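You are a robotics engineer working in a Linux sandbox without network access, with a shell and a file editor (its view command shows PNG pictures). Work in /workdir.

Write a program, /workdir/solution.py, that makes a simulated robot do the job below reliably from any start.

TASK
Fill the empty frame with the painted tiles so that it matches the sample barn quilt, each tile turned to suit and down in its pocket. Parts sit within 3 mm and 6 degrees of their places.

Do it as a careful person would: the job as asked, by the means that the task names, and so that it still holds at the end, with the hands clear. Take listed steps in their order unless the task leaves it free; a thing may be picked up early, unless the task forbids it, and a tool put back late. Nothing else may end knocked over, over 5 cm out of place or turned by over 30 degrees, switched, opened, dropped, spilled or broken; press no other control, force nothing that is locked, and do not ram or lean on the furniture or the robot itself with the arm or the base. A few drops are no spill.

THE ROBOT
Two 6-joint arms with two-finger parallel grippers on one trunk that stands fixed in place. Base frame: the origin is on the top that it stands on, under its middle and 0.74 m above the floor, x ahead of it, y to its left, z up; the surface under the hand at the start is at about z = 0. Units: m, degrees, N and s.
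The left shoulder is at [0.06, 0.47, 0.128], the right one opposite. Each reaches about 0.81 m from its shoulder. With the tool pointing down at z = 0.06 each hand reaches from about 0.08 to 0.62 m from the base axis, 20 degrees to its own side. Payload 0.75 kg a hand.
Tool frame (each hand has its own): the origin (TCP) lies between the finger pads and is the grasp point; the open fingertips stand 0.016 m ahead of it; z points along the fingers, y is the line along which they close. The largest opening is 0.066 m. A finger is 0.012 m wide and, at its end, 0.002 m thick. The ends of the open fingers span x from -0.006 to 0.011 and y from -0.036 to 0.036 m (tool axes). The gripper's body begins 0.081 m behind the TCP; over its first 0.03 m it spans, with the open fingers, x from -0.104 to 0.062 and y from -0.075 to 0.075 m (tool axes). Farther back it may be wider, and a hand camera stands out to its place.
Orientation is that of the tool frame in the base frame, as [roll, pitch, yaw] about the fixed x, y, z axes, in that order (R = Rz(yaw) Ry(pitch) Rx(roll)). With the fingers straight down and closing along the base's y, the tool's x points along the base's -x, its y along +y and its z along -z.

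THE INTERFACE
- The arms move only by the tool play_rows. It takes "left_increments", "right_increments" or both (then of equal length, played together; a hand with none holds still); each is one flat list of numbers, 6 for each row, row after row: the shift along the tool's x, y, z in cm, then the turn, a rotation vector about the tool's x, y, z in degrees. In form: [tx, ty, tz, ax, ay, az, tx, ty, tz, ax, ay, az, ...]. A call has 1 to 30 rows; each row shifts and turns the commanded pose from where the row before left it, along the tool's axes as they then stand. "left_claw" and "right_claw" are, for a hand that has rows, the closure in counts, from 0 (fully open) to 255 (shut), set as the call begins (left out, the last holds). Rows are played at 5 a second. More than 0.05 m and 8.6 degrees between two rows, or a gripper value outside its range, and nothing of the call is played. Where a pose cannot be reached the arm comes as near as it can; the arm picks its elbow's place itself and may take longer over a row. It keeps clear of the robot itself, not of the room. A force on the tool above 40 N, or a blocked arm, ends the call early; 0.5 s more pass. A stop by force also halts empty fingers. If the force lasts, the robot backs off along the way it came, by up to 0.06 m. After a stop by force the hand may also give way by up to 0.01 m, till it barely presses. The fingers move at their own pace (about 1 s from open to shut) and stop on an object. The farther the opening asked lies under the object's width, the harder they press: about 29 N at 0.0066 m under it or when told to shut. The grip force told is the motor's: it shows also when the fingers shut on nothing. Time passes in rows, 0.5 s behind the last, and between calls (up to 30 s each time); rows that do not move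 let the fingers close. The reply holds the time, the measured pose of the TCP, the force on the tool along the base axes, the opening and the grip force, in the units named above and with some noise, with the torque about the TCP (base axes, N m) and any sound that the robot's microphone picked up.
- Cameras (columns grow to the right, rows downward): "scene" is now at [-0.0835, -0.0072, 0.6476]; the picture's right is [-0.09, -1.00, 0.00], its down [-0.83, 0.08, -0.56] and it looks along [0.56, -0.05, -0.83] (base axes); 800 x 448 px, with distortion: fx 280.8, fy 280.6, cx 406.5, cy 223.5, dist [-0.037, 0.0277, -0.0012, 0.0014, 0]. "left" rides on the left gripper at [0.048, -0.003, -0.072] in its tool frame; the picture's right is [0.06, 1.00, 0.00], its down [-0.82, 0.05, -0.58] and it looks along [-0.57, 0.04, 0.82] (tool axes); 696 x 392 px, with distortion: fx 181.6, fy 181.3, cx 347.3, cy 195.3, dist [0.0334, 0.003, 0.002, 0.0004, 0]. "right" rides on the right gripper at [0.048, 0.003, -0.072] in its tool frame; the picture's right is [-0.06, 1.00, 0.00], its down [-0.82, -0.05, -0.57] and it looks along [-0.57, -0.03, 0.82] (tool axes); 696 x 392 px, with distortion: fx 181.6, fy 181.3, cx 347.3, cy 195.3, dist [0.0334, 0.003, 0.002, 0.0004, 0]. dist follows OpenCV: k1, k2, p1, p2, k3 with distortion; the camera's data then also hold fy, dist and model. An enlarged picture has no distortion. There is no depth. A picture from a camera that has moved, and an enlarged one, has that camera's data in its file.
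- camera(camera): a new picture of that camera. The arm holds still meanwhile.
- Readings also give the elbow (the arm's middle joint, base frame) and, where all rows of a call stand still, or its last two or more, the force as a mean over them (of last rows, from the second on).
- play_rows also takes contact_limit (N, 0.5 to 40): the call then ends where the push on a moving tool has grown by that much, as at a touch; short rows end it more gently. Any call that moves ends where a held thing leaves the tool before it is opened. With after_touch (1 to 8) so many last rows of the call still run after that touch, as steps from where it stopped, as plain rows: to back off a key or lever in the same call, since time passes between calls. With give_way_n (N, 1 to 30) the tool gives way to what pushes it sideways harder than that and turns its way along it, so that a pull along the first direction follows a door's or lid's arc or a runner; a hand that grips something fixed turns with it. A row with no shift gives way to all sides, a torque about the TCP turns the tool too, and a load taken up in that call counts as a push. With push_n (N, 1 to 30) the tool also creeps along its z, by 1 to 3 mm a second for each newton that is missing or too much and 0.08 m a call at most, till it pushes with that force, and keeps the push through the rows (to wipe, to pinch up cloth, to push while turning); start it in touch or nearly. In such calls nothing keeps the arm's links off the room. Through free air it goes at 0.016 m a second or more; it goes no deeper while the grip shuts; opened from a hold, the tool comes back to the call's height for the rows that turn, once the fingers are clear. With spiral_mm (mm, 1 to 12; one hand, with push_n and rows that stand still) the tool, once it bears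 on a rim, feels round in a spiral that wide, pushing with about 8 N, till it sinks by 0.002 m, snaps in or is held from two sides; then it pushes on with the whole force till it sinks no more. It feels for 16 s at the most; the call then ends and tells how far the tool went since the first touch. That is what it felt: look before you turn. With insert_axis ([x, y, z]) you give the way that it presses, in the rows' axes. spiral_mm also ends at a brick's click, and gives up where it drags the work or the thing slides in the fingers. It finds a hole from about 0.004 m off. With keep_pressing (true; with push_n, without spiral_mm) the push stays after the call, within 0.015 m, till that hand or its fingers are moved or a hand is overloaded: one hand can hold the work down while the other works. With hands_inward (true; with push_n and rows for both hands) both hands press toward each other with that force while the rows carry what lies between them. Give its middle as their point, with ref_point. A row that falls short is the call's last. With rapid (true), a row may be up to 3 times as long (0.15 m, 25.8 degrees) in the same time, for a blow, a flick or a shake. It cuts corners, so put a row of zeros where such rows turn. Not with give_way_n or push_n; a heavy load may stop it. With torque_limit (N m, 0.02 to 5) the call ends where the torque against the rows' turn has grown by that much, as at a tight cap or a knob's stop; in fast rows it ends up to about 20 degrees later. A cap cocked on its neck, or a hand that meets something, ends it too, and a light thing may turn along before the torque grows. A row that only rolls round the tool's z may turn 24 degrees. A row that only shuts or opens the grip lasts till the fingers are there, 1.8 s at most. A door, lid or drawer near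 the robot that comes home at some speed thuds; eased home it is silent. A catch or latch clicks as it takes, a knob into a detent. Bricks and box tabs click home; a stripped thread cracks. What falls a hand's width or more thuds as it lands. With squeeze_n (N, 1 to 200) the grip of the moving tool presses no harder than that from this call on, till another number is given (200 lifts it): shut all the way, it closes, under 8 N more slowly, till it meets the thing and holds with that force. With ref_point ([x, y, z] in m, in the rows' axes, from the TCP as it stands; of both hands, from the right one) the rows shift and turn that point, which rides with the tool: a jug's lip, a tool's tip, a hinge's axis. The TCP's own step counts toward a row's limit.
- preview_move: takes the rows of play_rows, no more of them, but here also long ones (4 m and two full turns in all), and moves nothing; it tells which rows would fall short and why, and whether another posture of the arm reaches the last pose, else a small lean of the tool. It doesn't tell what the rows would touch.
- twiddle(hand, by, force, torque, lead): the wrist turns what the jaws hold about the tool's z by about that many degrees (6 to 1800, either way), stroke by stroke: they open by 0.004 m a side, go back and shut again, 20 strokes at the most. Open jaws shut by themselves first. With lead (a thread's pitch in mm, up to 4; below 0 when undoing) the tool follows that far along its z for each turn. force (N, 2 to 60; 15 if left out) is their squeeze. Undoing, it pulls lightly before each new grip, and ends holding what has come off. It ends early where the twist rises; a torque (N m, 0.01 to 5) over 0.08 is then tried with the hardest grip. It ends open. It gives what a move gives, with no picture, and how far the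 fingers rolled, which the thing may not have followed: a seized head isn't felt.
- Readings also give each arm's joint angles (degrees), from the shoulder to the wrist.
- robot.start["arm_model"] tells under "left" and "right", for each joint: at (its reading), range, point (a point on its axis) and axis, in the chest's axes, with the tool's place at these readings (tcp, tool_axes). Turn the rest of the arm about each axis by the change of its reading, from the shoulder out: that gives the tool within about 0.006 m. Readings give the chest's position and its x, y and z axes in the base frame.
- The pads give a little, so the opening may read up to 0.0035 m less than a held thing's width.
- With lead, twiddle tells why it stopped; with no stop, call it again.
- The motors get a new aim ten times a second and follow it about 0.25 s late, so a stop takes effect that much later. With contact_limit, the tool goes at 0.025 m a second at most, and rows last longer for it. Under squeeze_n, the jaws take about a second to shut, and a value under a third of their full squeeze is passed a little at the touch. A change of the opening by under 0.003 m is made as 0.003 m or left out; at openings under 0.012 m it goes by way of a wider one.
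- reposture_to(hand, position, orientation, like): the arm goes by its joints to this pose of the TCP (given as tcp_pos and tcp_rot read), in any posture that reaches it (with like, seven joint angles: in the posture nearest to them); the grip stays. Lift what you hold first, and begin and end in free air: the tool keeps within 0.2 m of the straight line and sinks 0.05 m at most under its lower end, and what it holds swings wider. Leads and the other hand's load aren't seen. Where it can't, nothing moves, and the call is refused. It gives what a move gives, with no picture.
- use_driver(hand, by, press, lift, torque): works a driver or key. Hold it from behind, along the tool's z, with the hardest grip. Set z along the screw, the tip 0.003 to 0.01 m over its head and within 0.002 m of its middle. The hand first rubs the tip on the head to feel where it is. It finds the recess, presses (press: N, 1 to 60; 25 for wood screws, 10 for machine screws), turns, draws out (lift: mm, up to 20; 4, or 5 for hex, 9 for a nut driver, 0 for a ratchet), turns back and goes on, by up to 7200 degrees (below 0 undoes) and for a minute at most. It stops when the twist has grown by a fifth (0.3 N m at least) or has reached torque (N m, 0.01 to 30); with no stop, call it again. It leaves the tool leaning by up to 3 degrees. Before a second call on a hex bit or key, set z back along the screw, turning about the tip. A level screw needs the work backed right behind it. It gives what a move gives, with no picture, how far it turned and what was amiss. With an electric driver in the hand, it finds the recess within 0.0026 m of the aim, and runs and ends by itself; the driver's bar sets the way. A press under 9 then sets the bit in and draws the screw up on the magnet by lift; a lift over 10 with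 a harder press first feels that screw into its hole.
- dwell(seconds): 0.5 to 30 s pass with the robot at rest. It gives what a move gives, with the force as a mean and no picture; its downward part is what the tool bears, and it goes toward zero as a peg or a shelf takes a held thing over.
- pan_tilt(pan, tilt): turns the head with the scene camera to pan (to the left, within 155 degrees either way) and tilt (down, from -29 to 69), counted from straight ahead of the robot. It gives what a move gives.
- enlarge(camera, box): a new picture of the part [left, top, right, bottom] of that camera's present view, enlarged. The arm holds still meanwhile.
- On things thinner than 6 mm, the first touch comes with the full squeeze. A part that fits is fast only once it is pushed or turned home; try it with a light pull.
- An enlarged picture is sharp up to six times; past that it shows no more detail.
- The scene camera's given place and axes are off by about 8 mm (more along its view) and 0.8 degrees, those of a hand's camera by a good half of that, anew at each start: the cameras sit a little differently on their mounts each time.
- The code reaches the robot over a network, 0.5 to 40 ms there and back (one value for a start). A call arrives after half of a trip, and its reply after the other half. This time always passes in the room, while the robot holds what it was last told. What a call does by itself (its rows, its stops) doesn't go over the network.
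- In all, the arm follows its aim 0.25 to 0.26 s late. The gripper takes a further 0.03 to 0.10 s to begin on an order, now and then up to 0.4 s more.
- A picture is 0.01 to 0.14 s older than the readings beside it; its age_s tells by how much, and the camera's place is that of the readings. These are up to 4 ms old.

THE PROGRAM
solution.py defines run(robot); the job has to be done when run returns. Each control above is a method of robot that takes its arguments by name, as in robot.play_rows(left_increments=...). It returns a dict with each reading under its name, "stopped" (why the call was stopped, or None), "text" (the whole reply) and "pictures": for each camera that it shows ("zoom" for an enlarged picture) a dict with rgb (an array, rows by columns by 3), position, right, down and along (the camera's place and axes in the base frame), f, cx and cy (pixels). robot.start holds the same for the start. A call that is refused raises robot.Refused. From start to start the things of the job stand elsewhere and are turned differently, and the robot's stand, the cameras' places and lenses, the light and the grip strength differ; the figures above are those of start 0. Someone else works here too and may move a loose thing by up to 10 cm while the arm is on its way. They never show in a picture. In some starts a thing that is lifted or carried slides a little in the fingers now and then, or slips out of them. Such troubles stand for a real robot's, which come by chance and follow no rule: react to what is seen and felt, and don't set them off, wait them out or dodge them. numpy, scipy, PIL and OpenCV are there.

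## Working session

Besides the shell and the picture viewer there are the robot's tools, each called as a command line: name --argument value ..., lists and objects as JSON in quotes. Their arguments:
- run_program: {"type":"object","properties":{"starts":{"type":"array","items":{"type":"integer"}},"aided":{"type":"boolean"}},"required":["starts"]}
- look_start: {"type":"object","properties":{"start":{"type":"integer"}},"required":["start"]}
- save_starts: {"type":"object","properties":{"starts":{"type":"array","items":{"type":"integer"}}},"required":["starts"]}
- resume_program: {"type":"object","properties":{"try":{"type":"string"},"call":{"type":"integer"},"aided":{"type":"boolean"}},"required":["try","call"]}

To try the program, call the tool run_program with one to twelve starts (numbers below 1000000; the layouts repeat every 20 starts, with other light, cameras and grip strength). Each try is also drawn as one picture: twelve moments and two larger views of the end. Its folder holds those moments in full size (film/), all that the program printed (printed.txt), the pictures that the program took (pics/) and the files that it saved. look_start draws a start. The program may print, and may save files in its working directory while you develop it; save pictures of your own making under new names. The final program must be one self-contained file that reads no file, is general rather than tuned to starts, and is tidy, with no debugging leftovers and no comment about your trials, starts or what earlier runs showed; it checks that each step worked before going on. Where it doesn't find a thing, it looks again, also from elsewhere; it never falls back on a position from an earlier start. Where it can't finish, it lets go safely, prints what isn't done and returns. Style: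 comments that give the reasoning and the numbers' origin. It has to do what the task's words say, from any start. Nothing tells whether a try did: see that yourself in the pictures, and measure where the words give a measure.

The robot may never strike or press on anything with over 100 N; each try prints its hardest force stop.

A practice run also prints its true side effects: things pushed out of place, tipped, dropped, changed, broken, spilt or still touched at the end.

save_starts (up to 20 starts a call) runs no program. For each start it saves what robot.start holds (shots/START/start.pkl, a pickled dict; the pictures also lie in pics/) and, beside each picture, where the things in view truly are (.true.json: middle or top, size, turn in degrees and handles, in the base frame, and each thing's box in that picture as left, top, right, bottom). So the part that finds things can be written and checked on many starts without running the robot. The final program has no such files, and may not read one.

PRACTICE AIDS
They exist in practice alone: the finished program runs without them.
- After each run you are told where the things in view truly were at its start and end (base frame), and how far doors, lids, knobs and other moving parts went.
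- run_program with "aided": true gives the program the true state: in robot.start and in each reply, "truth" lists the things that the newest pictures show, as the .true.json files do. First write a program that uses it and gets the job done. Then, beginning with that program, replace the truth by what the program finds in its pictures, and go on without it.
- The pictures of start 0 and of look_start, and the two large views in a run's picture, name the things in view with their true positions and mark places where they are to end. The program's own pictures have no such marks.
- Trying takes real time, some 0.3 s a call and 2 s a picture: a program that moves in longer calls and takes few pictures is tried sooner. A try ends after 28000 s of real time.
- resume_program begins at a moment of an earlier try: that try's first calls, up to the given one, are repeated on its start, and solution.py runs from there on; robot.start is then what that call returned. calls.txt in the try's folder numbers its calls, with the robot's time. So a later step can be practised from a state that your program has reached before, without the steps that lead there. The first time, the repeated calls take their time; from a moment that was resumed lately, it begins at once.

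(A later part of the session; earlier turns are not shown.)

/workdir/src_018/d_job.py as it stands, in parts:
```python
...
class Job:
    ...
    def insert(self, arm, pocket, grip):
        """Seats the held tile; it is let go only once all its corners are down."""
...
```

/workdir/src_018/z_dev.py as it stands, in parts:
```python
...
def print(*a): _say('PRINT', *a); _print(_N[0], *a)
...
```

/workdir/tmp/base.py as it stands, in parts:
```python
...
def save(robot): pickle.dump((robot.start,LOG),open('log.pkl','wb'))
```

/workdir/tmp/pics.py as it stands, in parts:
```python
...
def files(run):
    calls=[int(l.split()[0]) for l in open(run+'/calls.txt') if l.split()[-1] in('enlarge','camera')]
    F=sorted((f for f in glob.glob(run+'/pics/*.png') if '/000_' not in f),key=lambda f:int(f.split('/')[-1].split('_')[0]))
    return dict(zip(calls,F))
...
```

run_program --starts '[81,82,83,84,85,86,87,88,89,90,91,92]'

```text
start 81: the program ran to its end; ended at 745 s after 375 calls; force stops 0; side effects: none; picture: runs/019_start81/film.png
truly, at the start (base frame, m): pink and yellow tile middle [0.473, 0.168, 0.018], turned 172.0 degrees; pink and yellow tile middle [0.32, 0.362, 0.018], turned -89.0 degrees; pink and yellow tile middle [0.455, -0.117, 0.018], turned -43.0 degrees; pink and yellow tile middle [0.476, 0.075, 0.018], turned 160.0 degrees; teal and cream tile middle [0.483, 0.385, 0.018], turned -92.0 degrees; teal and cream tile middle [0.487, 0.28, 0.018], turned -176.0 degrees; teal and cream tile middle [0.485, -0.306, 0.018], turned 170.0 degrees; teal and cream tile middle [0.344, -0.166, 0.018], turned 119.0 degrees; blue and cream tile middle [0.244, -0.296, 0.018], turned -134.0 degrees; blue and cream tile middle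 [0.223, 0.199, 0.018], turned 73.0 degrees; blue and cream tile middle [0.453, -0.219, 0.018], turned 161.0 degrees; blue and cream tile middle [0.329, 0.431, 0.017], turned -118.0 degrees; red and cream tile middle [0.257, 0.333, 0.018], turned 91.0 degrees; red and cream tile middle [0.369, -0.356, 0.018], turned -105.0 degrees; red and cream tile middle [0.243, -0.165, 0.018], turned 29.0 degrees; red and cream tile middle [0.502, -0.379, 0.017], turned 61.0 degrees
truly, at the end (base frame, m): pink and yellow tile middle [0.294, 0.003, 0.024], turned -90.0 degrees; pink and yellow tile middle [0.294, 0.048, 0.024], turned -180.0 degrees; pink and yellow tile middle [0.337, 0.004, 0.024], turned 0.0 degrees; pink and yellow tile middle [0.337, 0.047, 0.024], turned 90.0 degrees; teal and cream tile middle [0.249, 0.047, 0.024], turned 180.0 degrees; teal and cream tile middle [0.337, 0.091, 0.024], turned 90.0 degrees; teal and cream tile middle [0.382, 0.004, 0.024], turned 0.0 degrees; teal and cream tile middle [0.293, -0.041, 0.024], turned -90.0 degrees; blue and cream tile middle [0.338, -0.04, 0.024], turned -180.0 degrees; blue and cream tile middle [0.382, 0.048, 0.024], turned -90.0 degrees; blue and cream tile middle [0.249, 0.004, 0.024], turned 90.0 degrees; blue and cream tile middle [0.293, 0.092, 0.024], turned 0.0 degrees; red and cream tile middle [0.381, 0.092, 0.024], turned 180.0 degrees; red and cream tile middle [0.382, -0.04, 0.024], turned 90.0 degrees; red and cream tile middle [0.249, 0.092, 0.024], turned -90.0 degrees; red and cream tile middle [0.249, -0.041, 0.024], turned 0.0 degrees
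The quilt is complete.

start 82: the program ran to its end; ended at 740 s after 386 calls; force stops 0; side effects: none; picture: runs/019_start82/film.png
truly, at the start (base frame, m): pink and yellow tile middle [0.433, 0.322, 0.018], turned -76.0 degrees; pink and yellow tile middle [0.497, 0.275, 0.018], turned -116.0 degrees; pink and yellow tile middle [0.203, -0.335, 0.018], turned 86.0 degrees; pink and yellow tile middle [0.44, 0.074, 0.018], turned -62.0 degrees; teal and cream tile middle [0.375, 0.177, 0.018], turned 85.0 degrees; teal and cream tile middle [0.453, 0.177, 0.018], turned -19.0 degrees; teal and cream tile middle [0.41, -0.243, 0.018], turned 147.0 degrees; teal and cream tile middle [0.331, -0.438, 0.018], turned 47.0 degrees; blue and cream tile middle [0.355, -0.358, 0.018], turned 41.0 degrees; blue and cream tile middle [0.258, 0.257, 0.018], turned 65.0 degrees; blue and cream tile middle [0.47, -0.466, 0.018], turned -50.0 degrees; blue and cream tile middle [0.244, 0.117, 0.018], turned 61.0 degrees; red and cream tile middle [0.523, 0.157, 0.015], turned 155.0 degrees; red and cream tile middle [0.336, -0.224, 0.018], turned 106.0 degrees; red and cream tile middle [0.473, -0.138, 0.018], turned 81.0 degrees; red and cream tile middle [0.466, -0.314, 0.018], turned -174.0 degrees
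truly, at the end (base frame, m): pink and yellow tile middle [0.294, -0.052, 0.024], turned 180.0 degrees; pink and yellow tile middle [0.339, -0.052, 0.024], turned 90.0 degrees; pink and yellow tile middle [0.339, -0.096, 0.024], turned 0.0 degrees; pink and yellow tile middle [0.295, -0.096, 0.024], turned -90.0 degrees; teal and cream tile middle [0.251, -0.052, 0.024], turned 180.0 degrees; teal and cream tile middle [0.339, -0.008, 0.024], turned 90.0 degrees; teal and cream tile middle [0.294, -0.14, 0.024], turned -90.0 degrees; teal and cream tile middle [0.382, -0.097, 0.024], turned 0.0 degrees; blue and cream tile middle [0.338, -0.14, 0.024], turned 180.0 degrees; blue and cream tile middle [0.25, -0.095, 0.024], turned 90.0 degrees; blue and cream tile middle [0.383, -0.053, 0.024], turned -90.0 degrees; blue and cream tile middle [0.295, -0.008, 0.024], turned 0.0 degrees; red and cream tile middle [0.383, -0.009, 0.024], turned 180.0 degrees; red and cream tile middle [0.25, -0.14, 0.024], turned 0.0 degrees; red and cream tile middle [0.382, -0.14, 0.024], turned 90.0 degrees; red and cream tile middle [0.251, -0.007, 0.024], turned -90.0 degrees
Looking again: the red tile is not where it was
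The quilt is complete.

start 83: the program ran to its end; ended at 710 s after 365 calls; force stops 0; side effects: none; picture: runs/019_start83/film.png
truly, at the start (base frame, m): pink and yellow tile middle [0.443, 0.206, 0.018], turned -78.0 degrees; pink and yellow tile middle [0.498, -0.006, 0.018], turned 15.0 degrees; pink and yellow tile middle [0.468, -0.194, 0.018], turned 167.0 degrees; pink and yellow tile middle [0.377, 0.183, 0.018], turned 172.0 degrees; teal and cream tile middle [0.353, 0.341, 0.015], turned 36.0 degrees; teal and cream tile middle [0.27, 0.169, 0.018], turned -162.0 degrees; teal and cream tile middle [0.196, -0.299, 0.018], turned -51.0 degrees; teal and cream tile middle [0.37, -0.307, 0.018], turned 13.0 degrees; blue and cream tile middle [0.375, -0.231, 0.018], turned -96.0 degrees; blue and cream tile middle [0.177, 0.173, 0.014], turned 99.0 degrees; blue and cream tile middle [0.5, -0.462, 0.018], turned 152.0 degrees; blue and cream tile middle [0.31, 0.065, 0.018], turned 96.0 degrees; red and cream tile middle [0.426, 0.333, 0.016], turned -118.0 degrees; red and cream tile middle [0.309, -0.218, 0.018], turned 135.0 degrees; red and cream tile middle [0.516, -0.274, 0.017], turned 157.0 degrees; red and cream tile middle [0.511, -0.358, 0.018], turned 42.0 degrees
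truly, at the end (base frame, m): pink and yellow tile middle [0.295, -0.051, 0.024], turned 180.0 degrees; pink and yellow tile middle [0.295, -0.095, 0.024], turned -90.0 degrees; pink and yellow tile middle [0.338, -0.096, 0.024], turned -1.0 degrees; pink and yellow tile middle [0.339, -0.052, 0.024], turned 90.0 degrees; teal and cream tile middle [0.339, -0.007, 0.024], turned 90.0 degrees; teal and cream tile middle [0.25, -0.051, 0.024], turned 179.0 degrees; teal and cream tile middle [0.293, -0.139, 0.024], turned -91.0 degrees; teal and cream tile middle [0.382, -0.096, 0.024], turned -1.0 degrees; blue and cream tile middle [0.383, -0.052, 0.024], turned -90.0 degrees; blue and cream tile middle [0.25, -0.094, 0.024], turned 90.0 degrees; blue and cream tile middle [0.337, -0.139, 0.024], turned 180.0 degrees; blue and cream tile middle [0.295, -0.007, 0.024], turned -1.0 degrees; red and cream tile middle [0.251, -0.006, 0.024], turned -91.0 degrees; red and cream tile middle [0.25, -0.139, 0.024], turned -1.0 degrees; red and cream tile middle [0.383, -0.008, 0.024], turned 180.0 degrees; red and cream tile middle [0.382, -0.14, 0.024], turned 89.0 degrees
The quilt is complete.

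start 84: the program ran to its end; ended at 726 s after 383 calls; force stops 0; side effects: none; picture: runs/019_start84/film.png
truly, at the start (base frame, m): pink and yellow tile middle [0.27, 0.359, 0.018], turned 141.0 degrees; pink and yellow tile middle [0.3, 0.278, 0.018], turned 130.0 degrees; pink and yellow tile middle [0.307, -0.282, 0.018], turned -142.0 degrees; pink and yellow tile middle [0.459, 0.123, 0.018], turned -81.0 degrees; teal and cream tile middle [0.469, 0.326, 0.018], turned 134.0 degrees; teal and cream tile middle [0.385, 0.336, 0.018], turned 59.0 degrees; teal and cream tile middle [0.497, -0.388, 0.018], turned -113.0 degrees; teal and cream tile middle [0.443, -0.307, 0.018], turned -98.0 degrees; blue and cream tile middle [0.461, -0.114, 0.018], turned -125.0 degrees; blue and cream tile middle [0.507, 0.239, 0.018], turned 142.0 degrees; blue and cream tile middle [0.331, -0.203, 0.018], turned 173.0 degrees; blue and cream tile middle [0.222, 0.171, 0.018], turned 86.0 degrees; red and cream tile middle [0.479, 0.033, 0.018], turned 32.0 degrees; red and cream tile middle [0.21, -0.192, 0.018], turned 133.0 degrees; red and cream tile middle [0.413, -0.38, 0.018], turned 108.0 degrees; red and cream tile middle [0.233, -0.363, 0.018], turned 140.0 degrees
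truly, at the end (base frame, m): pink and yellow tile middle [0.338, -0.003, 0.024], turned 90.0 degrees; pink and yellow tile middle [0.295, -0.004, 0.024], turned -180.0 degrees; pink and yellow tile middle [0.339, -0.048, 0.024], turned 0.0 degrees; pink and yellow tile middle [0.295, -0.048, 0.024], turned -90.0 degrees; teal and cream tile middle [0.25, -0.004, 0.024], turned -180.0 degrees; teal and cream tile middle [0.338, 0.041, 0.024], turned 90.0 degrees; teal and cream tile middle [0.383, -0.047, 0.024], turned 0.0 degrees; teal and cream tile middle [0.295, -0.091, 0.024], turned -90.0 degrees; blue and cream tile middle [0.339, -0.091, 0.024], turned -180.0 degrees; blue and cream tile middle [0.295, 0.041, 0.024], turned 0.0 degrees; blue and cream tile middle [0.25, -0.047, 0.024], turned 90.0 degrees; blue and cream tile middle [0.383, -0.004, 0.024], turned -90.0 degrees; red and cream tile middle [0.382, 0.041, 0.024], turned -180.0 degrees; red and cream tile middle [0.251, -0.092, 0.024], turned 0.0 degrees; red and cream tile middle [0.383, -0.091, 0.024], turned 90.0 degrees; red and cream tile middle [0.25, 0.041, 0.024], turned -90.0 degrees
Looking again: the teal tile is not where it was
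The quilt is complete.

start 85: the program ran to its end; ended at 802 s after 391 calls; force stops 0; side effects: none; picture: runs/019_start85/film.png
truly, at the start (base frame, m): pink and yellow tile middle [0.334, 0.321, 0.018], turned 1.0 degrees; pink and yellow tile middle [0.474, 0.137, 0.018], turned -173.0 degrees; pink and yellow tile middle [0.18, -0.177, 0.015], turned 62.0 degrees; pink and yellow tile middle [0.408, 0.38, 0.018], turned 33.0 degrees; teal and cream tile middle [0.182, 0.211, 0.016], turned -37.0 degrees; teal and cream tile middle [0.258, 0.204, 0.018], turned 56.0 degrees; teal and cream tile middle [0.328, -0.368, 0.018], turned 161.0 degrees; teal and cream tile middle [0.307, -0.234, 0.018], turned -83.0 degrees; blue and cream tile middle [0.475, 0.075, 0.018], turned -101.0 degrees; blue and cream tile middle [0.354, 0.183, 0.018], turned -107.0 degrees; blue and cream tile middle [0.371, -0.17, 0.018], turned 30.0 degrees; blue and cream tile middle [0.177, 0.315, 0.015], turned -38.0 degrees; red and cream tile middle [0.508, 0.286, 0.018], turned 46.0 degrees; red and cream tile middle [0.442, -0.203, 0.018], turned 58.0 degrees; red and cream tile middle [0.185, -0.314, 0.016], turned -82.0 degrees; red and cream tile middle [0.263, -0.341, 0.018], turned -19.0 degrees
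truly, at the end (base frame, m): pink and yellow tile middle [0.339, 0.047, 0.024], turned 90.0 degrees; pink and yellow tile middle [0.295, 0.048, 0.024], turned 180.0 degrees; pink and yellow tile middle [0.339, 0.004, 0.024], turned 0.0 degrees; pink and yellow tile middle [0.295, 0.004, 0.024], turned -90.0 degrees; teal and cream tile middle [0.34, 0.092, 0.024], turned 90.0 degrees; teal and cream tile middle [0.251, 0.048, 0.024], turned 180.0 degrees; teal and cream tile middle [0.383, 0.004, 0.024], turned 0.0 degrees; teal and cream tile middle [0.294, -0.04, 0.024], turned -90.0 degrees; blue and cream tile middle [0.383, 0.047, 0.024], turned -90.0 degrees; blue and cream tile middle [0.296, 0.092, 0.024], turned 0.0 degrees; blue and cream tile middle [0.339, -0.04, 0.024], turned 180.0 degrees; blue and cream tile middle [0.251, 0.005, 0.024], turned 90.0 degrees; red and cream tile middle [0.383, 0.091, 0.024], turned 180.0 degrees; red and cream tile middle [0.25, -0.04, 0.024], turned 0.0 degrees; red and cream tile middle [0.251, 0.093, 0.024], turned -90.0 degrees; red and cream tile middle [0.383, -0.04, 0.024], turned 90.0 degrees
The quilt is complete.

start 86: the program ran to its end; ended at 739 s after 379 calls; force stops 0; side effects: none; picture: runs/019_start86/film.png
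truly, at the start (base frame, m): pink and yellow tile middle [0.467, 0.037, 0.018], turned 174.0 degrees; pink and yellow tile middle [0.326, 0.333, 0.016], turned 35.0 degrees; pink and yellow tile middle [0.493, -0.035, 0.018], turned -13.0 degrees; pink and yellow tile middle [0.51, 0.336, 0.015], turned 128.0 degrees; teal and cream tile middle [0.196, 0.088, 0.018], turned 98.0 degrees; teal and cream tile middle [0.317, 0.239, 0.018], turned 145.0 degrees; teal and cream tile middle [0.327, -0.243, 0.018], turned 165.0 degrees; teal and cream tile middle [0.285, -0.353, 0.018], turned 78.0 degrees; blue and cream tile middle [0.187, -0.239, 0.017], turned -68.0 degrees; blue and cream tile middle [0.391, 0.178, 0.018], turned 172.0 degrees; blue and cream tile middle [0.489, -0.35, 0.018], turned -77.0 degrees; blue and cream tile middle [0.394, 0.3, 0.018], turned -32.0 degrees; red and cream tile middle [0.489, 0.152, 0.018], turned 52.0 degrees; red and cream tile middle [0.499, -0.249, 0.018], turned 16.0 degrees; red and cream tile middle [0.456, -0.119, 0.018], turned 94.0 degrees; red and cream tile middle [0.489, -0.416, 0.018], turned 143.0 degrees
truly, at the end (base frame, m): pink and yellow tile middle [0.339, -0.096, 0.024], turned 0.0 degrees; pink and yellow tile middle [0.294, -0.052, 0.024], turned -180.0 degrees; pink and yellow tile middle [0.295, -0.097, 0.024], turned -90.0 degrees; pink and yellow tile middle [0.338, -0.052, 0.024], turned 90.0 degrees; teal and cream tile middle [0.25, -0.052, 0.024], turned -180.0 degrees; teal and cream tile middle [0.338, -0.008, 0.024], turned 90.0 degrees; teal and cream tile middle [0.295, -0.14, 0.024], turned -90.0 degrees; teal and cream tile middle [0.382, -0.096, 0.024], turned 0.0 degrees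; blue and cream tile middle [0.338, -0.14, 0.024], turned 180.0 degrees; blue and cream tile middle [0.25, -0.096, 0.024], turned 90.0 degrees; blue and cream tile middle [0.382, -0.052, 0.024], turned -90.0 degrees; blue and cream tile middle [0.294, -0.009, 0.024], turned 0.0 degrees; red and cream tile middle [0.25, -0.008, 0.024], turned -90.0 degrees; red and cream tile middle [0.25, -0.14, 0.024], turned 0.0 degrees; red and cream tile middle [0.382, -0.008, 0.024], turned 180.0 degrees; red and cream tile middle [0.382, -0.14, 0.024], turned 90.0 degrees
The quilt is complete.

start 87: the program ran to its end; ended at 723 s after 372 calls; force stops 0; side effects: none; picture: runs/019_start87/film.png
truly, at the start (base frame, m): pink and yellow tile middle [0.354, 0.178, 0.018], turned -130.0 degrees; pink and yellow tile middle [0.499, 0.297, 0.018], turned 33.0 degrees; pink and yellow tile middle [0.372, -0.317, 0.018], turned 115.0 degrees; pink and yellow tile middle [0.296, 0.316, 0.018], turned -162.0 degrees; teal and cream tile middle [0.444, 0.082, 0.018], turned 116.0 degrees; teal and cream tile middle [0.482, -0.036, 0.018], turned 70.0 degrees; teal and cream tile middle [0.262, -0.434, 0.018], turned 4.0 degrees; teal and cream tile middle [0.434, -0.225, 0.018], turned -92.0 degrees; blue and cream tile middle [0.331, -0.405, 0.018], turned 87.0 degrees; blue and cream tile middle [0.225, 0.272, 0.018], turned 123.0 degrees; blue and cream tile middle [0.207, -0.221, 0.018], turned 122.0 degrees; blue and cream tile middle [0.416, 0.281, 0.018], turned 143.0 degrees; red and cream tile middle [0.494, -0.195, 0.018], turned -165.0 degrees; red and cream tile middle [0.457, -0.449, 0.018], turned -26.0 degrees; red and cream tile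 middle [0.204, -0.388, 0.018], turned 76.0 degrees; red and cream tile middle [0.48, -0.327, 0.018], turned -85.0 degrees
truly, at the end (base frame, m): pink and yellow tile middle [0.295, -0.052, 0.024], turned 180.0 degrees; pink and yellow tile middle [0.295, -0.096, 0.024], turned -90.0 degrees; pink and yellow tile middle [0.339, -0.097, 0.024], turned 0.0 degrees; pink and yellow tile middle [0.339, -0.052, 0.024], turned 90.0 degrees; teal and cream tile middle [0.339, -0.009, 0.024], turned 90.0 degrees; teal and cream tile middle [0.25, -0.052, 0.024], turned 180.0 degrees; teal and cream tile middle [0.382, -0.097, 0.024], turned 0.0 degrees; teal and cream tile middle [0.294, -0.14, 0.024], turned -90.0 degrees; blue and cream tile middle [0.383, -0.053, 0.024], turned -90.0 degrees; blue and cream tile middle [0.295, -0.008, 0.024], turned 0.0 degrees; blue and cream tile middle [0.339, -0.14, 0.024], turned 180.0 degrees; blue and cream tile middle [0.251, -0.095, 0.024], turned 90.0 degrees; red and cream tile middle [0.383, -0.009, 0.024], turned 180.0 degrees; red and cream tile middle [0.382, -0.141, 0.024], turned 90.0 degrees; red and cream tile middle [0.251, -0.008, 0.024], turned -90.0 degrees; red and cream tile middle [0.251, -0.14, 0.024], turned 0.0 degrees
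The quilt is complete.

start 88: the program ran to its end; ended at 757 s after 394 calls; force stops 0; side effects: none; picture: runs/019_start88/film.png
truly, at the start (base frame, m): pink and yellow tile middle [0.437, 0.336, 0.015], turned 173.0 degrees; pink and yellow tile middle [0.176, 0.146, 0.015], turned -68.0 degrees; pink and yellow tile middle [0.344, -0.426, 0.018], turned 178.0 degrees; pink and yellow tile middle [0.49, 0.116, 0.018], turned -11.0 degrees; teal and cream tile middle [0.264, 0.2, 0.018], turned 111.0 degrees; teal and cream tile middle [0.509, 0.269, 0.018], turned -112.0 degrees; teal and cream tile middle [0.225, -0.317, 0.018], turned -119.0 degrees; teal and cream tile middle [0.33, -0.235, 0.018], turned -131.0 degrees; blue and cream tile middle [0.479, -0.124, 0.018], turned 171.0 degrees; blue and cream tile middle [0.36, 0.083, 0.018], turned -11.0 degrees; blue and cream tile middle [0.468, -0.001, 0.018], turned 71.0 degrees; blue and cream tile middle [0.323, 0.337, 0.015], turned 1.0 degrees; red and cream tile middle [0.286, 0.132, 0.018], turned 82.0 degrees; red and cream tile middle [0.499, -0.445, 0.018], turned 39.0 degrees; red and cream tile middle [0.3, -0.32, 0.018], turned 3.0 degrees; red and cream tile middle [0.282, -0.452, 0.018], turned 168.0 degrees
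truly, at the end (base frame, m): pink and yellow tile middle [0.339, -0.051, 0.024], turned 90.0 degrees; pink and yellow tile middle [0.295, -0.052, 0.024], turned 180.0 degrees; pink and yellow tile middle [0.339, -0.095, 0.024], turned 0.0 degrees; pink and yellow tile middle [0.295, -0.096, 0.024], turned -90.0 degrees; teal and cream tile middle [0.339, -0.008, 0.024], turned 90.0 degrees; teal and cream tile middle [0.25, -0.051, 0.024], turned 180.0 degrees; teal and cream tile middle [0.294, -0.139, 0.024], turned -90.0 degrees; teal and cream tile middle [0.383, -0.096, 0.024], turned 0.0 degrees; blue and cream tile middle [0.338, -0.139, 0.024], turned 180.0 degrees; blue and cream tile middle [0.295, -0.008, 0.024], turned 0.0 degrees; blue and cream tile middle [0.383, -0.052, 0.024], turned -90.0 degrees; blue and cream tile middle [0.251, -0.095, 0.024], turned 90.0 degrees; red and cream tile middle [0.251, -0.007, 0.024], turned -90.0 degrees; red and cream tile middle [0.25, -0.14, 0.024], turned 0.0 degrees; red and cream tile middle [0.383, -0.008, 0.024], turned 180.0 degrees; red and cream tile middle [0.382, -0.14, 0.024], turned 90.0 degrees
The quilt is complete.

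start 89: the program ran to its end; ended at 719 s after 373 calls; force stops 0; side effects: none; picture: runs/019_start89/film.png
truly, at the start (base frame, m): pink and yellow tile middle [0.501, 0.154, 0.018], turned -52.0 degrees; pink and yellow tile middle [0.479, 0.019, 0.018], turned -17.0 degrees; pink and yellow tile middle [0.415, -0.217, 0.018], turned -58.0 degrees; pink and yellow tile middle [0.313, 0.331, 0.017], turned -129.0 degrees; teal and cream tile middle [0.213, 0.12, 0.018], turned -118.0 degrees; teal and cream tile middle [0.507, 0.25, 0.018], turned -149.0 degrees; teal and cream tile middle [0.219, -0.37, 0.018], turned -95.0 degrees; teal and cream tile middle [0.509, -0.42, 0.018], turned 155.0 degrees; blue and cream tile middle [0.419, -0.44, 0.018], turned -17.0 degrees; blue and cream tile middle [0.316, 0.088, 0.018], turned 12.0 degrees; blue and cream tile middle [0.225, -0.243, 0.018], turned 24.0 degrees; blue and cream tile middle [0.182, 0.187, 0.015], turned -88.0 degrees; red and cream tile middle [0.239, 0.282, 0.018], turned -136.0 degrees; red and cream tile middle [0.3, -0.388, 0.018], turned 109.0 degrees; red and cream tile middle [0.423, -0.312, 0.018], turned -118.0 degrees; red and cream tile middle [0.49, -0.304, 0.018], turned 7.0 degrees
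truly, at the end (base frame, m): pink and yellow tile middle [0.294, -0.051, 0.024], turned 180.0 degrees; pink and yellow tile middle [0.294, -0.094, 0.024], turned -90.0 degrees; pink and yellow tile middle [0.338, -0.094, 0.024], turned 0.0 degrees; pink and yellow tile middle [0.338, -0.051, 0.024], turned 90.0 degrees; teal and cream tile middle [0.338, -0.007, 0.024], turned 90.0 degrees; teal and cream tile middle [0.25, -0.05, 0.024], turned 180.0 degrees; teal and cream tile middle [0.294, -0.138, 0.024], turned -90.0 degrees; teal and cream tile middle [0.382, -0.095, 0.024], turned 0.0 degrees; blue and cream tile middle [0.338, -0.139, 0.024], turned 180.0 degrees; blue and cream tile middle [0.25, -0.093, 0.024], turned 90.0 degrees; blue and cream tile middle [0.382, -0.051, 0.024], turned -90.0 degrees; blue and cream tile middle [0.294, -0.006, 0.024], turned 0.0 degrees; red and cream tile middle [0.25, -0.006, 0.024], turned -90.0 degrees; red and cream tile middle [0.382, -0.007, 0.024], turned 180.0 degrees; red and cream tile middle [0.382, -0.139, 0.024], turned 90.0 degrees; red and cream tile middle [0.249, -0.138, 0.024], turned 0.0 degrees
The quilt is complete.

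start 90: the program ran to its end; ended at 758 s after 391 calls; force stops 0; side effects: none; picture: runs/019_start90/film.png
truly, at the start (base frame, m): pink and yellow tile middle [0.286, 0.28, 0.018], turned 71.0 degrees; pink and yellow tile middle [0.318, 0.397, 0.018], turned 80.0 degrees; pink and yellow tile middle [0.267, -0.357, 0.018], turned -59.0 degrees; pink and yellow tile middle [0.473, 0.285, 0.018], turned 62.0 degrees; teal and cream tile middle [0.461, -0.076, 0.018], turned -128.0 degrees; teal and cream tile middle [0.395, 0.301, 0.018], turned -177.0 degrees; teal and cream tile middle [0.478, -0.347, 0.018], turned 116.0 degrees; teal and cream tile middle [0.178, -0.228, 0.015], turned -122.0 degrees; blue and cream tile middle [0.479, 0.066, 0.018], turned -85.0 degrees; blue and cream tile middle [0.246, 0.358, 0.018], turned -3.0 degrees; blue and cream tile middle [0.471, -0.166, 0.018], turned 168.0 degrees; blue and cream tile middle [0.447, 0.42, 0.018], turned -171.0 degrees; red and cream tile middle [0.272, 0.166, 0.018], turned -174.0 degrees; red and cream tile middle [0.366, -0.328, 0.018], turned -124.0 degrees; red and cream tile middle [0.387, -0.118, 0.018], turned -162.0 degrees; red and cream tile middle [0.391, -0.218, 0.018], turned 102.0 degrees
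truly, at the end (base frame, m): pink and yellow tile middle [0.339, 0.048, 0.024], turned 89.0 degrees; pink and yellow tile middle [0.339, 0.004, 0.024], turned -1.0 degrees; pink and yellow tile middle [0.295, 0.004, 0.024], turned -91.0 degrees; pink and yellow tile middle [0.296, 0.048, 0.024], turned 179.0 degrees; teal and cream tile middle [0.251, 0.048, 0.024], turned 179.0 degrees; teal and cream tile middle [0.34, 0.091, 0.024], turned 89.0 degrees; teal and cream tile middle [0.383, 0.003, 0.024], turned 0.0 degrees; teal and cream tile middle [0.294, -0.04, 0.024], turned -91.0 degrees; blue and cream tile middle [0.384, 0.047, 0.024], turned -91.0 degrees; blue and cream tile middle [0.25, 0.005, 0.024], turned 89.0 degrees; blue and cream tile middle [0.339, -0.04, 0.024], turned 179.0 degrees; blue and cream tile middle [0.296, 0.092, 0.024], turned -1.0 degrees; red and cream tile middle [0.384, 0.091, 0.024], turned 179.0 degrees; red and cream tile middle [0.382, -0.041, 0.024], turned 89.0 degrees; red and cream tile middle [0.252, 0.093, 0.024], turned -91.0 degrees; red and cream tile middle [0.251, -0.04, 0.024], turned -1.0 degrees
Looking again: the teal tile is not where it was
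The quilt is complete.

start 91: the program ran to its end; ended at 777 s after 399 calls; force stops 0; side effects: none; picture: runs/019_start91/film.png
truly, at the start (base frame, m): pink and yellow tile middle [0.504, 0.281, 0.018], turned 31.0 degrees; pink and yellow tile middle [0.492, 0.014, 0.018], turned -78.0 degrees; pink and yellow tile middle [0.479, 0.082, 0.018], turned 30.0 degrees; pink and yellow tile middle [0.364, 0.101, 0.018], turned 138.0 degrees; teal and cream tile middle [0.177, -0.152, 0.014], turned 100.0 degrees; teal and cream tile middle [0.385, 0.245, 0.018], turned -56.0 degrees; teal and cream tile middle [0.227, -0.245, 0.018], turned -44.0 degrees; teal and cream tile middle [0.313, -0.434, 0.018], turned -125.0 degrees; blue and cream tile middle [0.505, -0.415, 0.018], turned 28.0 degrees; blue and cream tile middle [0.47, -0.12, 0.018], turned 106.0 degrees; blue and cream tile middle [0.302, -0.316, 0.018], turned -177.0 degrees; blue and cream tile middle [0.229, 0.154, 0.018], turned 78.0 degrees; red and cream tile middle [0.336, 0.176, 0.018], turned -53.0 degrees; red and cream tile middle [0.416, -0.436, 0.018], turned -166.0 degrees; red and cream tile middle [0.351, -0.234, 0.018], turned 168.0 degrees; red and cream tile middle [0.232, -0.402, 0.018], turned -26.0 degrees
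truly, at the end (base frame, m): pink and yellow tile middle [0.339, -0.052, 0.024], turned 90.0 degrees; pink and yellow tile middle [0.295, -0.095, 0.024], turned -90.0 degrees; pink and yellow tile middle [0.339, -0.095, 0.024], turned 0.0 degrees; pink and yellow tile middle [0.296, -0.051, 0.024], turned 180.0 degrees; teal and cream tile middle [0.251, -0.051, 0.024], turned 180.0 degrees; teal and cream tile middle [0.34, -0.008, 0.024], turned 90.0 degrees; teal and cream tile middle [0.383, -0.095, 0.024], turned 0.0 degrees; teal and cream tile middle [0.295, -0.139, 0.024], turned -90.0 degrees; blue and cream tile middle [0.383, -0.052, 0.024], turned -90.0 degrees; blue and cream tile middle [0.251, -0.095, 0.024], turned 90.0 degrees; blue and cream tile middle [0.339, -0.139, 0.024], turned 180.0 degrees; blue and cream tile middle [0.295, -0.007, 0.024], turned 0.0 degrees; red and cream tile middle [0.251, -0.008, 0.024], turned -90.0 degrees; red and cream tile middle [0.383, -0.139, 0.024], turned 90.0 degrees; red and cream tile middle [0.251, -0.14, 0.024], turned 0.0 degrees; red and cream tile middle [0.384, -0.007, 0.024], turned 180.0 degrees
Looking again: the right arm would meet a joint's limit
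The quilt is complete.

start 92: the program ran to its end; ended at 882 s after 434 calls; force stops 0; side effects: none; picture: runs/019_start92/film.png
truly, at the start (base frame, m): pink and yellow tile middle [0.346, 0.115, 0.018], turned 11.0 degrees; pink and yellow tile middle [0.261, 0.278, 0.018], turned -32.0 degrees; pink and yellow tile middle [0.179, -0.225, 0.015], turned 139.0 degrees; pink and yellow tile middle [0.451, 0.331, 0.016], turned -90.0 degrees; teal and cream tile middle [0.523, 0.215, 0.015], turned -93.0 degrees; teal and cream tile middle [0.196, 0.093, 0.018], turned -6.0 degrees; teal and cream tile middle [0.489, -0.249, 0.018], turned 69.0 degrees; teal and cream tile middle [0.348, -0.275, 0.018], turned -89.0 degrees; blue and cream tile middle [0.487, -0.033, 0.018], turned 52.0 degrees; blue and cream tile middle [0.419, 0.259, 0.018], turned 67.0 degrees; blue and cream tile middle [0.51, -0.345, 0.018], turned 47.0 degrees; blue and cream tile middle [0.507, 0.144, 0.018], turned -27.0 degrees; red and cream tile middle [0.368, 0.192, 0.018], turned -58.0 degrees; red and cream tile middle [0.222, -0.388, 0.018], turned 101.0 degrees; red and cream tile middle [0.449, -0.431, 0.018], turned -115.0 degrees; red and cream tile middle [0.259, -0.31, 0.018], turned 81.0 degrees
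truly, at the end (base frame, m): pink and yellow tile middle [0.339, -0.053, 0.024], turned 90.0 degrees; pink and yellow tile middle [0.295, -0.054, 0.024], turned 180.0 degrees; pink and yellow tile middle [0.338, -0.098, 0.024], turned 0.0 degrees; pink and yellow tile middle [0.294, -0.097, 0.024], turned -90.0 degrees; teal and cream tile middle [0.25, -0.053, 0.024], turned 180.0 degrees; teal and cream tile middle [0.338, -0.01, 0.024], turned 90.0 degrees; teal and cream tile middle [0.382, -0.098, 0.024], turned 0.0 degrees; teal and cream tile middle [0.294, -0.141, 0.024], turned -90.0 degrees; blue and cream tile middle [0.338, -0.141, 0.024], turned 180.0 degrees; blue and cream tile middle [0.294, -0.009, 0.024], turned 0.0 degrees; blue and cream tile middle [0.383, -0.054, 0.024], turned -90.0 degrees; blue and cream tile middle [0.25, -0.097, 0.024], turned 180.0 degrees; red and cream tile middle [0.383, -0.01, 0.024], turned 180.0 degrees; red and cream tile middle [0.25, -0.009, 0.024], turned -90.0 degrees; red and cream tile middle [0.25, -0.142, 0.024], turned 0.0 degrees; red and cream tile middle [0.382, -0.141, 0.024], turned 90.0 degrees
Looking again: the left arm stopped: stopped in row 8 (left hand): the held thing left the tool; the commanded pose is now the measured one
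The quilt is complete.
```

View /workdir/runs/019_start92/film.png

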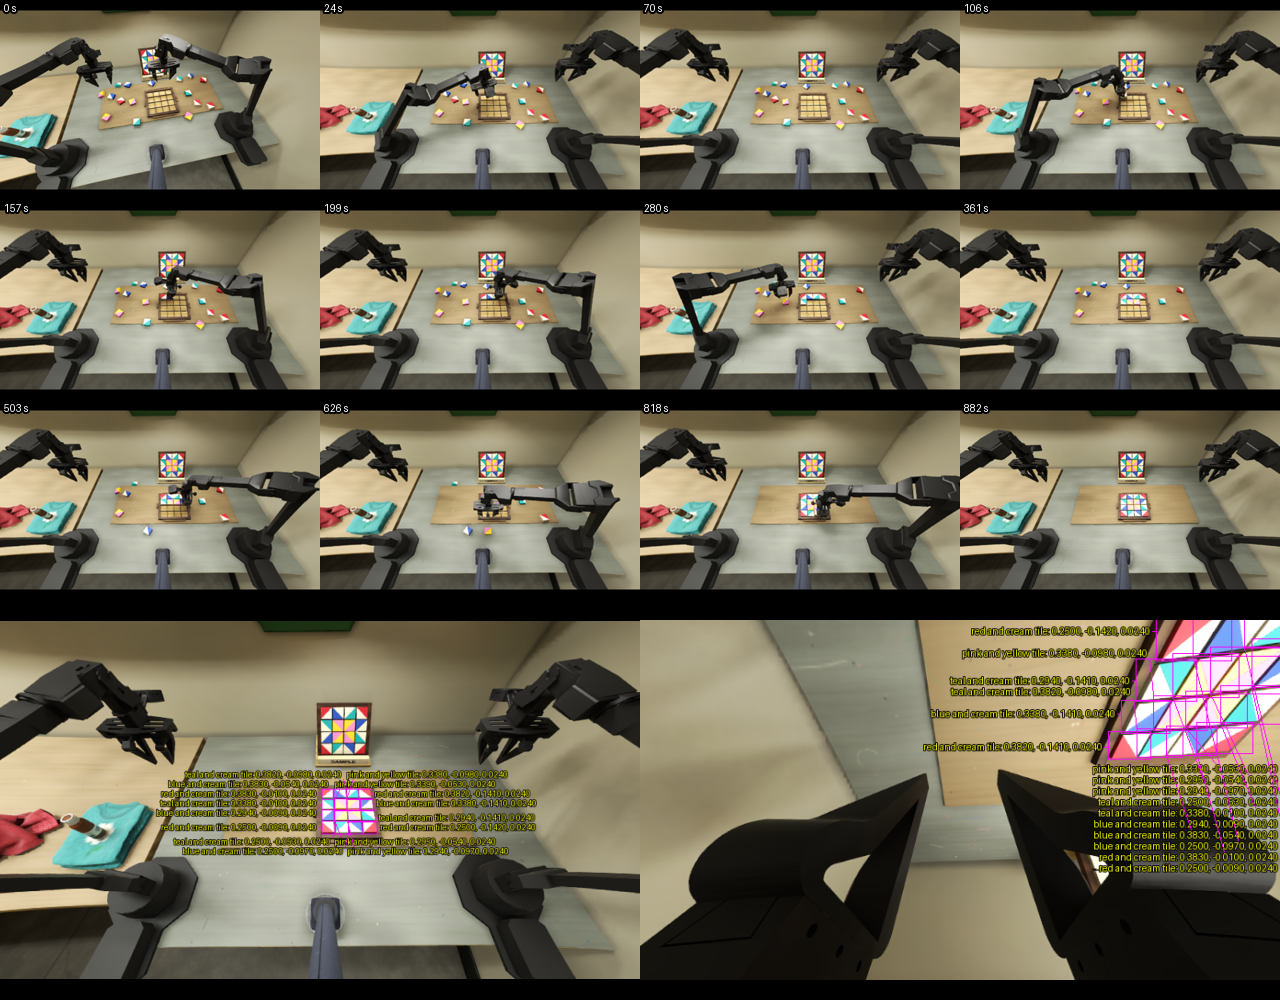

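```bash
cd /workdir/runs/019_start92 && ls film && ls pics | tail -12 && grep -n -i "left the tool" calls.txt | head; tail -5 calls.txt | cut -c1-200
```

```text
00_0s.png
01_24s.png
02_70s.png
03_106s.png
04_157s.png
05_199s.png
06_280s.png
07_361s.png
08_503s.png
09_626s.png
10_818s.png
11_882s.png
458_zoom.json
458_zoom.png
460_zoom.json
460_zoom.png
466_zoom.json
466_zoom.png
473_zoom.json
473_zoom.png
476_zoom.json
476_zoom.png
481_zoom.json
481_zoom.png
430 876.6 s play_rows
431 877.4 s reposture_to
432 877.4 s enlarge
433 881.1 s reposture_to
434 881.8 s reposture_to
```

```bash
cd /workdir && ls runs/019_start92/pics | head -14 && python - <<'E'
from PIL import Image
import glob,json
fs=sorted(glob.glob('runs/019_start92/pics/*_zoom.png'))
a=Image.open(fs[-1]).convert('RGB'); b=Image.open(fs[1]).convert('RGB')
print(fs[-1],a.size,fs[1],b.size)
h=520
a=a.resize((int(a.width*h/a.height),h)); b=b.resize((int(b.width*h/b.height),h))
b=b.crop((b.width//2-330,0,b.width//2+330,h))
c=Image.new('RGB',(a.width+b.width,h)); c.paste(a,(0,0)); c.paste(b,(a.width,0)); c.save('tmp/cmp92.png')
E
```

```text
000_left.json
000_left.png
000_right.json
000_right.png
000_scene.json
000_scene.png
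004_scene.json
004_scene.png
005_zoom.json
005_zoom.png
006_zoom.json
006_zoom.png
009_zoom.json
009_zoom.png
runs/019_start92/pics/481_zoom.png (800, 448) runs/019_start92/pics/006_zoom.png (800, 448)
```

View /workdir/tmp/cmp92.png

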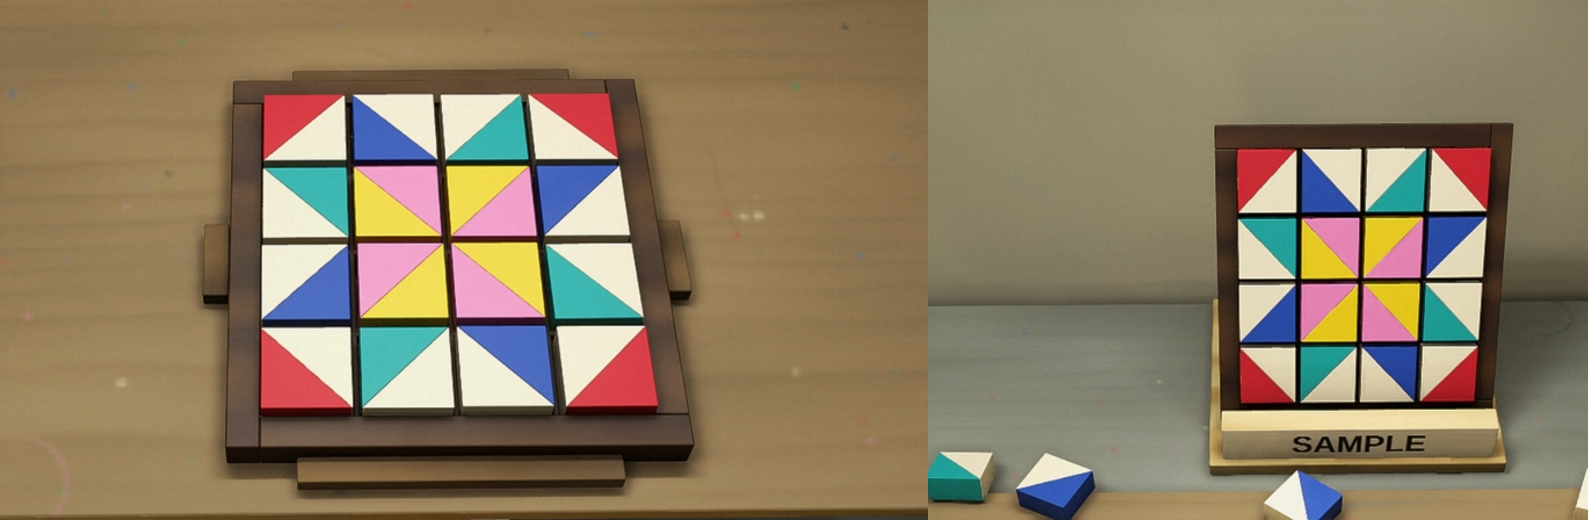

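```bash
cd /workdir && for d in $(grep -l "left the tool" runs/*/printed.txt | xargs -n1 dirname); do echo "== $d"; [ -f $d/trace.txt ] && grep -n -A400 "left the tool" $d/trace.txt | grep -E "survey|PICK" | head -3 | cut -c1-330; [ -f $d/trace.txt ] && grep -B12 -m1 "left the tool" $d/trace.txt | grep -E "PICK|INSERT|SETDOWN"; done; grep -n "reposture_to" runs/019_start92/calls.txt | tr '\n' ';'
```

```text
== runs/012_start28
412-314 survey 13 3 b359,87,22/1 t409,247,27/1 r496,-443,25/1
413-314 PICK left teal [409. 247.  27.] tilt 1 0 -10 t 637.2
439-332 PICK left blue [359.  87.  22.] tilt 1 0 -10 t 678.3
299 PICK left teal [509. 274.  22.] tilt 1 3 -10 t 609.7
306 INSERT (3, 1) left lean -10 yaw -90
== runs/014_start23
311-250 survey 10 6 p137,6,16/4 r408,341,17/18 t255,173,23/2 b159,175,21/10 t192,-295,26/3 r302,-211,28/2
312-250 PICK right pink [137.   6.  16.] tilt 4 2 0 t 494.6
336-269 PICK right teal [ 192. -295.   26.] tilt 3 3 10 t 538.7
232 PICK right pink [133.   3.  18.] tilt 1 1 0 t 465.0
239 INSERT (2, 2) right lean 0 yaw -179
== runs/015_start44
219-199 survey 3 13 p267,368,26/1 p298,288,26/1 p459,135,24/1 t384,348,22/1 b147,1,19/2 r481,45,23/1 t464,337,25/1 b501,250,27/2 t452,-296,22/1 r425,-371,21/1 p315,-273,25/1 r153,-90,18/1 b339,-194,23/1
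220-199 PICK right red [ 425. -371.   21.] tilt 1 1 0 t 425.3
237-216 survey 3 13 p266,368,26/1 p298,288,26/1 p459,135,24/1 b147,1,19/1 t383,348,22/1 t464,337,25/1 r480,45,24/1 b502,251,25/2 r357,-331,23/1 t478,-355,22/1 p315,-273,25/1 r153,-90,18/1 b339,-194,23/1
182 PICK right red [383. -82.  36.] tilt 9 0 0 t 395.5
188 SETDOWN
== runs/016_start66
579-488 survey 10 6 p294,-109,34/1 b393,166,22/1 r491,140,21/1 r501,-262,21/1 t318,222,26/90 t290,-357,26/91
587-495 PICK left teal [315. 223.  29.] tilt 90 2 60 t 1103.4
603-509 PICK right teal [ 282. -355.   28.] tilt 90 0 60 t 1137.9
470 INSERT (2, 2) right lean 0 yaw 180
== runs/017_start73
432-337 survey 14 2 b247,127,25/1 r278,-414,22/1
435-339 PICK left blue [246. 127.  26.] tilt 0 1 0 t 697.3
461-358 PICK right red [ 273. -411.   27.] tilt 0 0 0 t 734.2
323 PICK left blue [245. 125.  26.] tilt 1 0 0 t 666.8
327 INSERT (3, 2) left lean 0 yaw -90
== runs/018_start77
206-183 survey 5 11 p215,61,25/1 p475,239,24/1 b420,257,24/1 p188,184,24/13 r154,1,20/1 b466,13,25/2 t343,98,26/2 b212,-230,26/0 t376,-356,23/1 r482,-187,23/1 p517,-358,24/1
209-185 PICK left pink [182. 183.  24.] tilt 15 0 -10 t 386.0
235-206 PICK right pink [210.  61.  27.] tilt 1 0 0 t 429.2
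168 PICK left pink [525. 233.  23.] tilt 19 0 20 t 350.3
173 SETDOWN
== runs/019_start92
1:1 1.4 s reposture_to;2:2 2.9 s reposture_to;32:32 70.8 s reposture_to;33:33 71.6 s reposture_to;187:187 378.7 s reposture_to;189:189 384.0 s reposture_to;190:190 384.7 s reposture_to;428:428 869.0 s reposture_to;431:431 877.4 s reposture_to;433:433 881.1 s reposture_to;434:434 881.8 s reposture_to;
```

```bash
cd /workdir && cat tmp/pics.py; ls runs/019_start92/pics/*.png | sed 's/.*\///' | tr '\n' ' '
```

```text
import sys,cv2,glob; sys.path.insert(0,'tmp')
from plot import grid
def files(run):
    calls=[int(l.split()[0]) for l in open(run+'/calls.txt') if l.split()[-1] in('enlarge','camera')]
    F=sorted((f for f in glob.glob(run+'/pics/*.png') if '/000_' not in f),key=lambda f:int(f.split('/')[-1].split('_')[0]))
    return dict(zip(calls,F))
if __name__=='__main__':
    ims=[];F=files(sys.argv[1])
    for i in sys.argv[2].split(','):
        im=cv2.resize(cv2.imread(F[int(i)]),(696,390)); cv2.putText(im,i,(5,20),0,.7,(0,255,0),2); ims.append(im)
    grid(ims,2,sys.argv[3] if len(sys.argv)>3 else 'tmp/a.png')
000_left.png 000_right.png 000_scene.png 004_scene.png 005_zoom.png 006_zoom.png 009_zoom.png 012_zoom.png 014_zoom.png 017_zoom.png 021_zoom.png 027_zoom.png 029_zoom.png 032_zoom.png 034_zoom.png 038_zoom.png 043_zoom.png 044_zoom.png 045_zoom.png 048_zoom.png 050_zoom.png 058_zoom.png 069_zoom.png 072_zoom.png 076_zoom.png 079_zoom.png 086_zoom.png 093_zoom.png 097_zoom.png 099_zoom.png 102_zoom.png 108_zoom.png 116_zoom.png 119_zoom.png 121_zoom.png 123_zoom.png 129_zoom.png 135_zoom.png 138_zoom.png 143_zoom.png 145_zoom.png 151_zoom.png 160_zoom.png 163_zoom.png 167_zoom.png 169_zoom.png 174_zoom.png 182_zoom.png 185_zoom.png 190_zoom.png 192_zoom.png 199_zoom.png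 204_zoom.png 207_zoom.png 211_zoom.png 213_zoom.png 225_zoom.png 226_zoom.png 227_zoom.png 231_zoom.png 233_zoom.png 239_zoom.png 248_zoom.png 250_zoom.png 258_zoom.png 268_zoom.png 270_zoom.png 276_zoom.png 284_zoom.png 287_zoom.png 290_zoom.png 292_zoom.png 298_zoom.png 304_zoom.png 307_zoom.png 309_zoom.png 311_zoom.png 318_zoom.png 325_zoom.png 328_zoom.png 330_zoom.png 332_zoom.png 339_zoom.png 348_zoom.png 350_zoom.png 356_zoom.png 361_zoom.png 364_zoom.png 367_zoom.png 369_zoom.png 374_zoom.png 382_zoom.png 385_zoom.png 387_zoom.png 390_zoom.png 396_zoom.png 401_zoom.png 404_zoom.png 410_zoom.png 412_zoom.png 419_zoom.png 427_zoom.png 431_zoom.png 436_zoom.png 438_zoom.png 445_zoom.png 452_zoom.png 455_zoom.png 458_zoom.png 460_zoom.png 466_zoom.png 473_zoom.png 476_zoom.png 481_zoom.png 
```

```bash
cd /workdir && sed -n 176,222p runs/019_start92/calls.txt | grep -n -E "enlarge|repost" | tr '\n' ';'; python - <<'E'
import sys; sys.path.insert(0,'tmp')
from pics import files
F=files('runs/019_start92')
ks=[k for k in F if 175<k<206]; print(ks)
open('tmp/ks','w').write(','.join(map(str,ks[:8])))
E
python tmp/pics.py runs/019_start92 $(cat tmp/ks)
```

```text
3:178 365.2 s enlarge;5:180 367.7 s enlarge;12:187 378.7 s reposture_to;14:189 384.0 s reposture_to;15:190 384.7 s reposture_to;16:191 384.7 s enlarge;17:192 385.4 s enlarge;18:193 385.4 s enlarge;21:196 403.5 s enlarge;23:198 405.5 s enlarge;29:204 417.3 s enlarge;37:212 437.3 s enlarge;39:214 439.7 s enlarge;46:221 454.2 s enlarge;[178, 180, 191, 192, 193, 196, 198, 204]
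```

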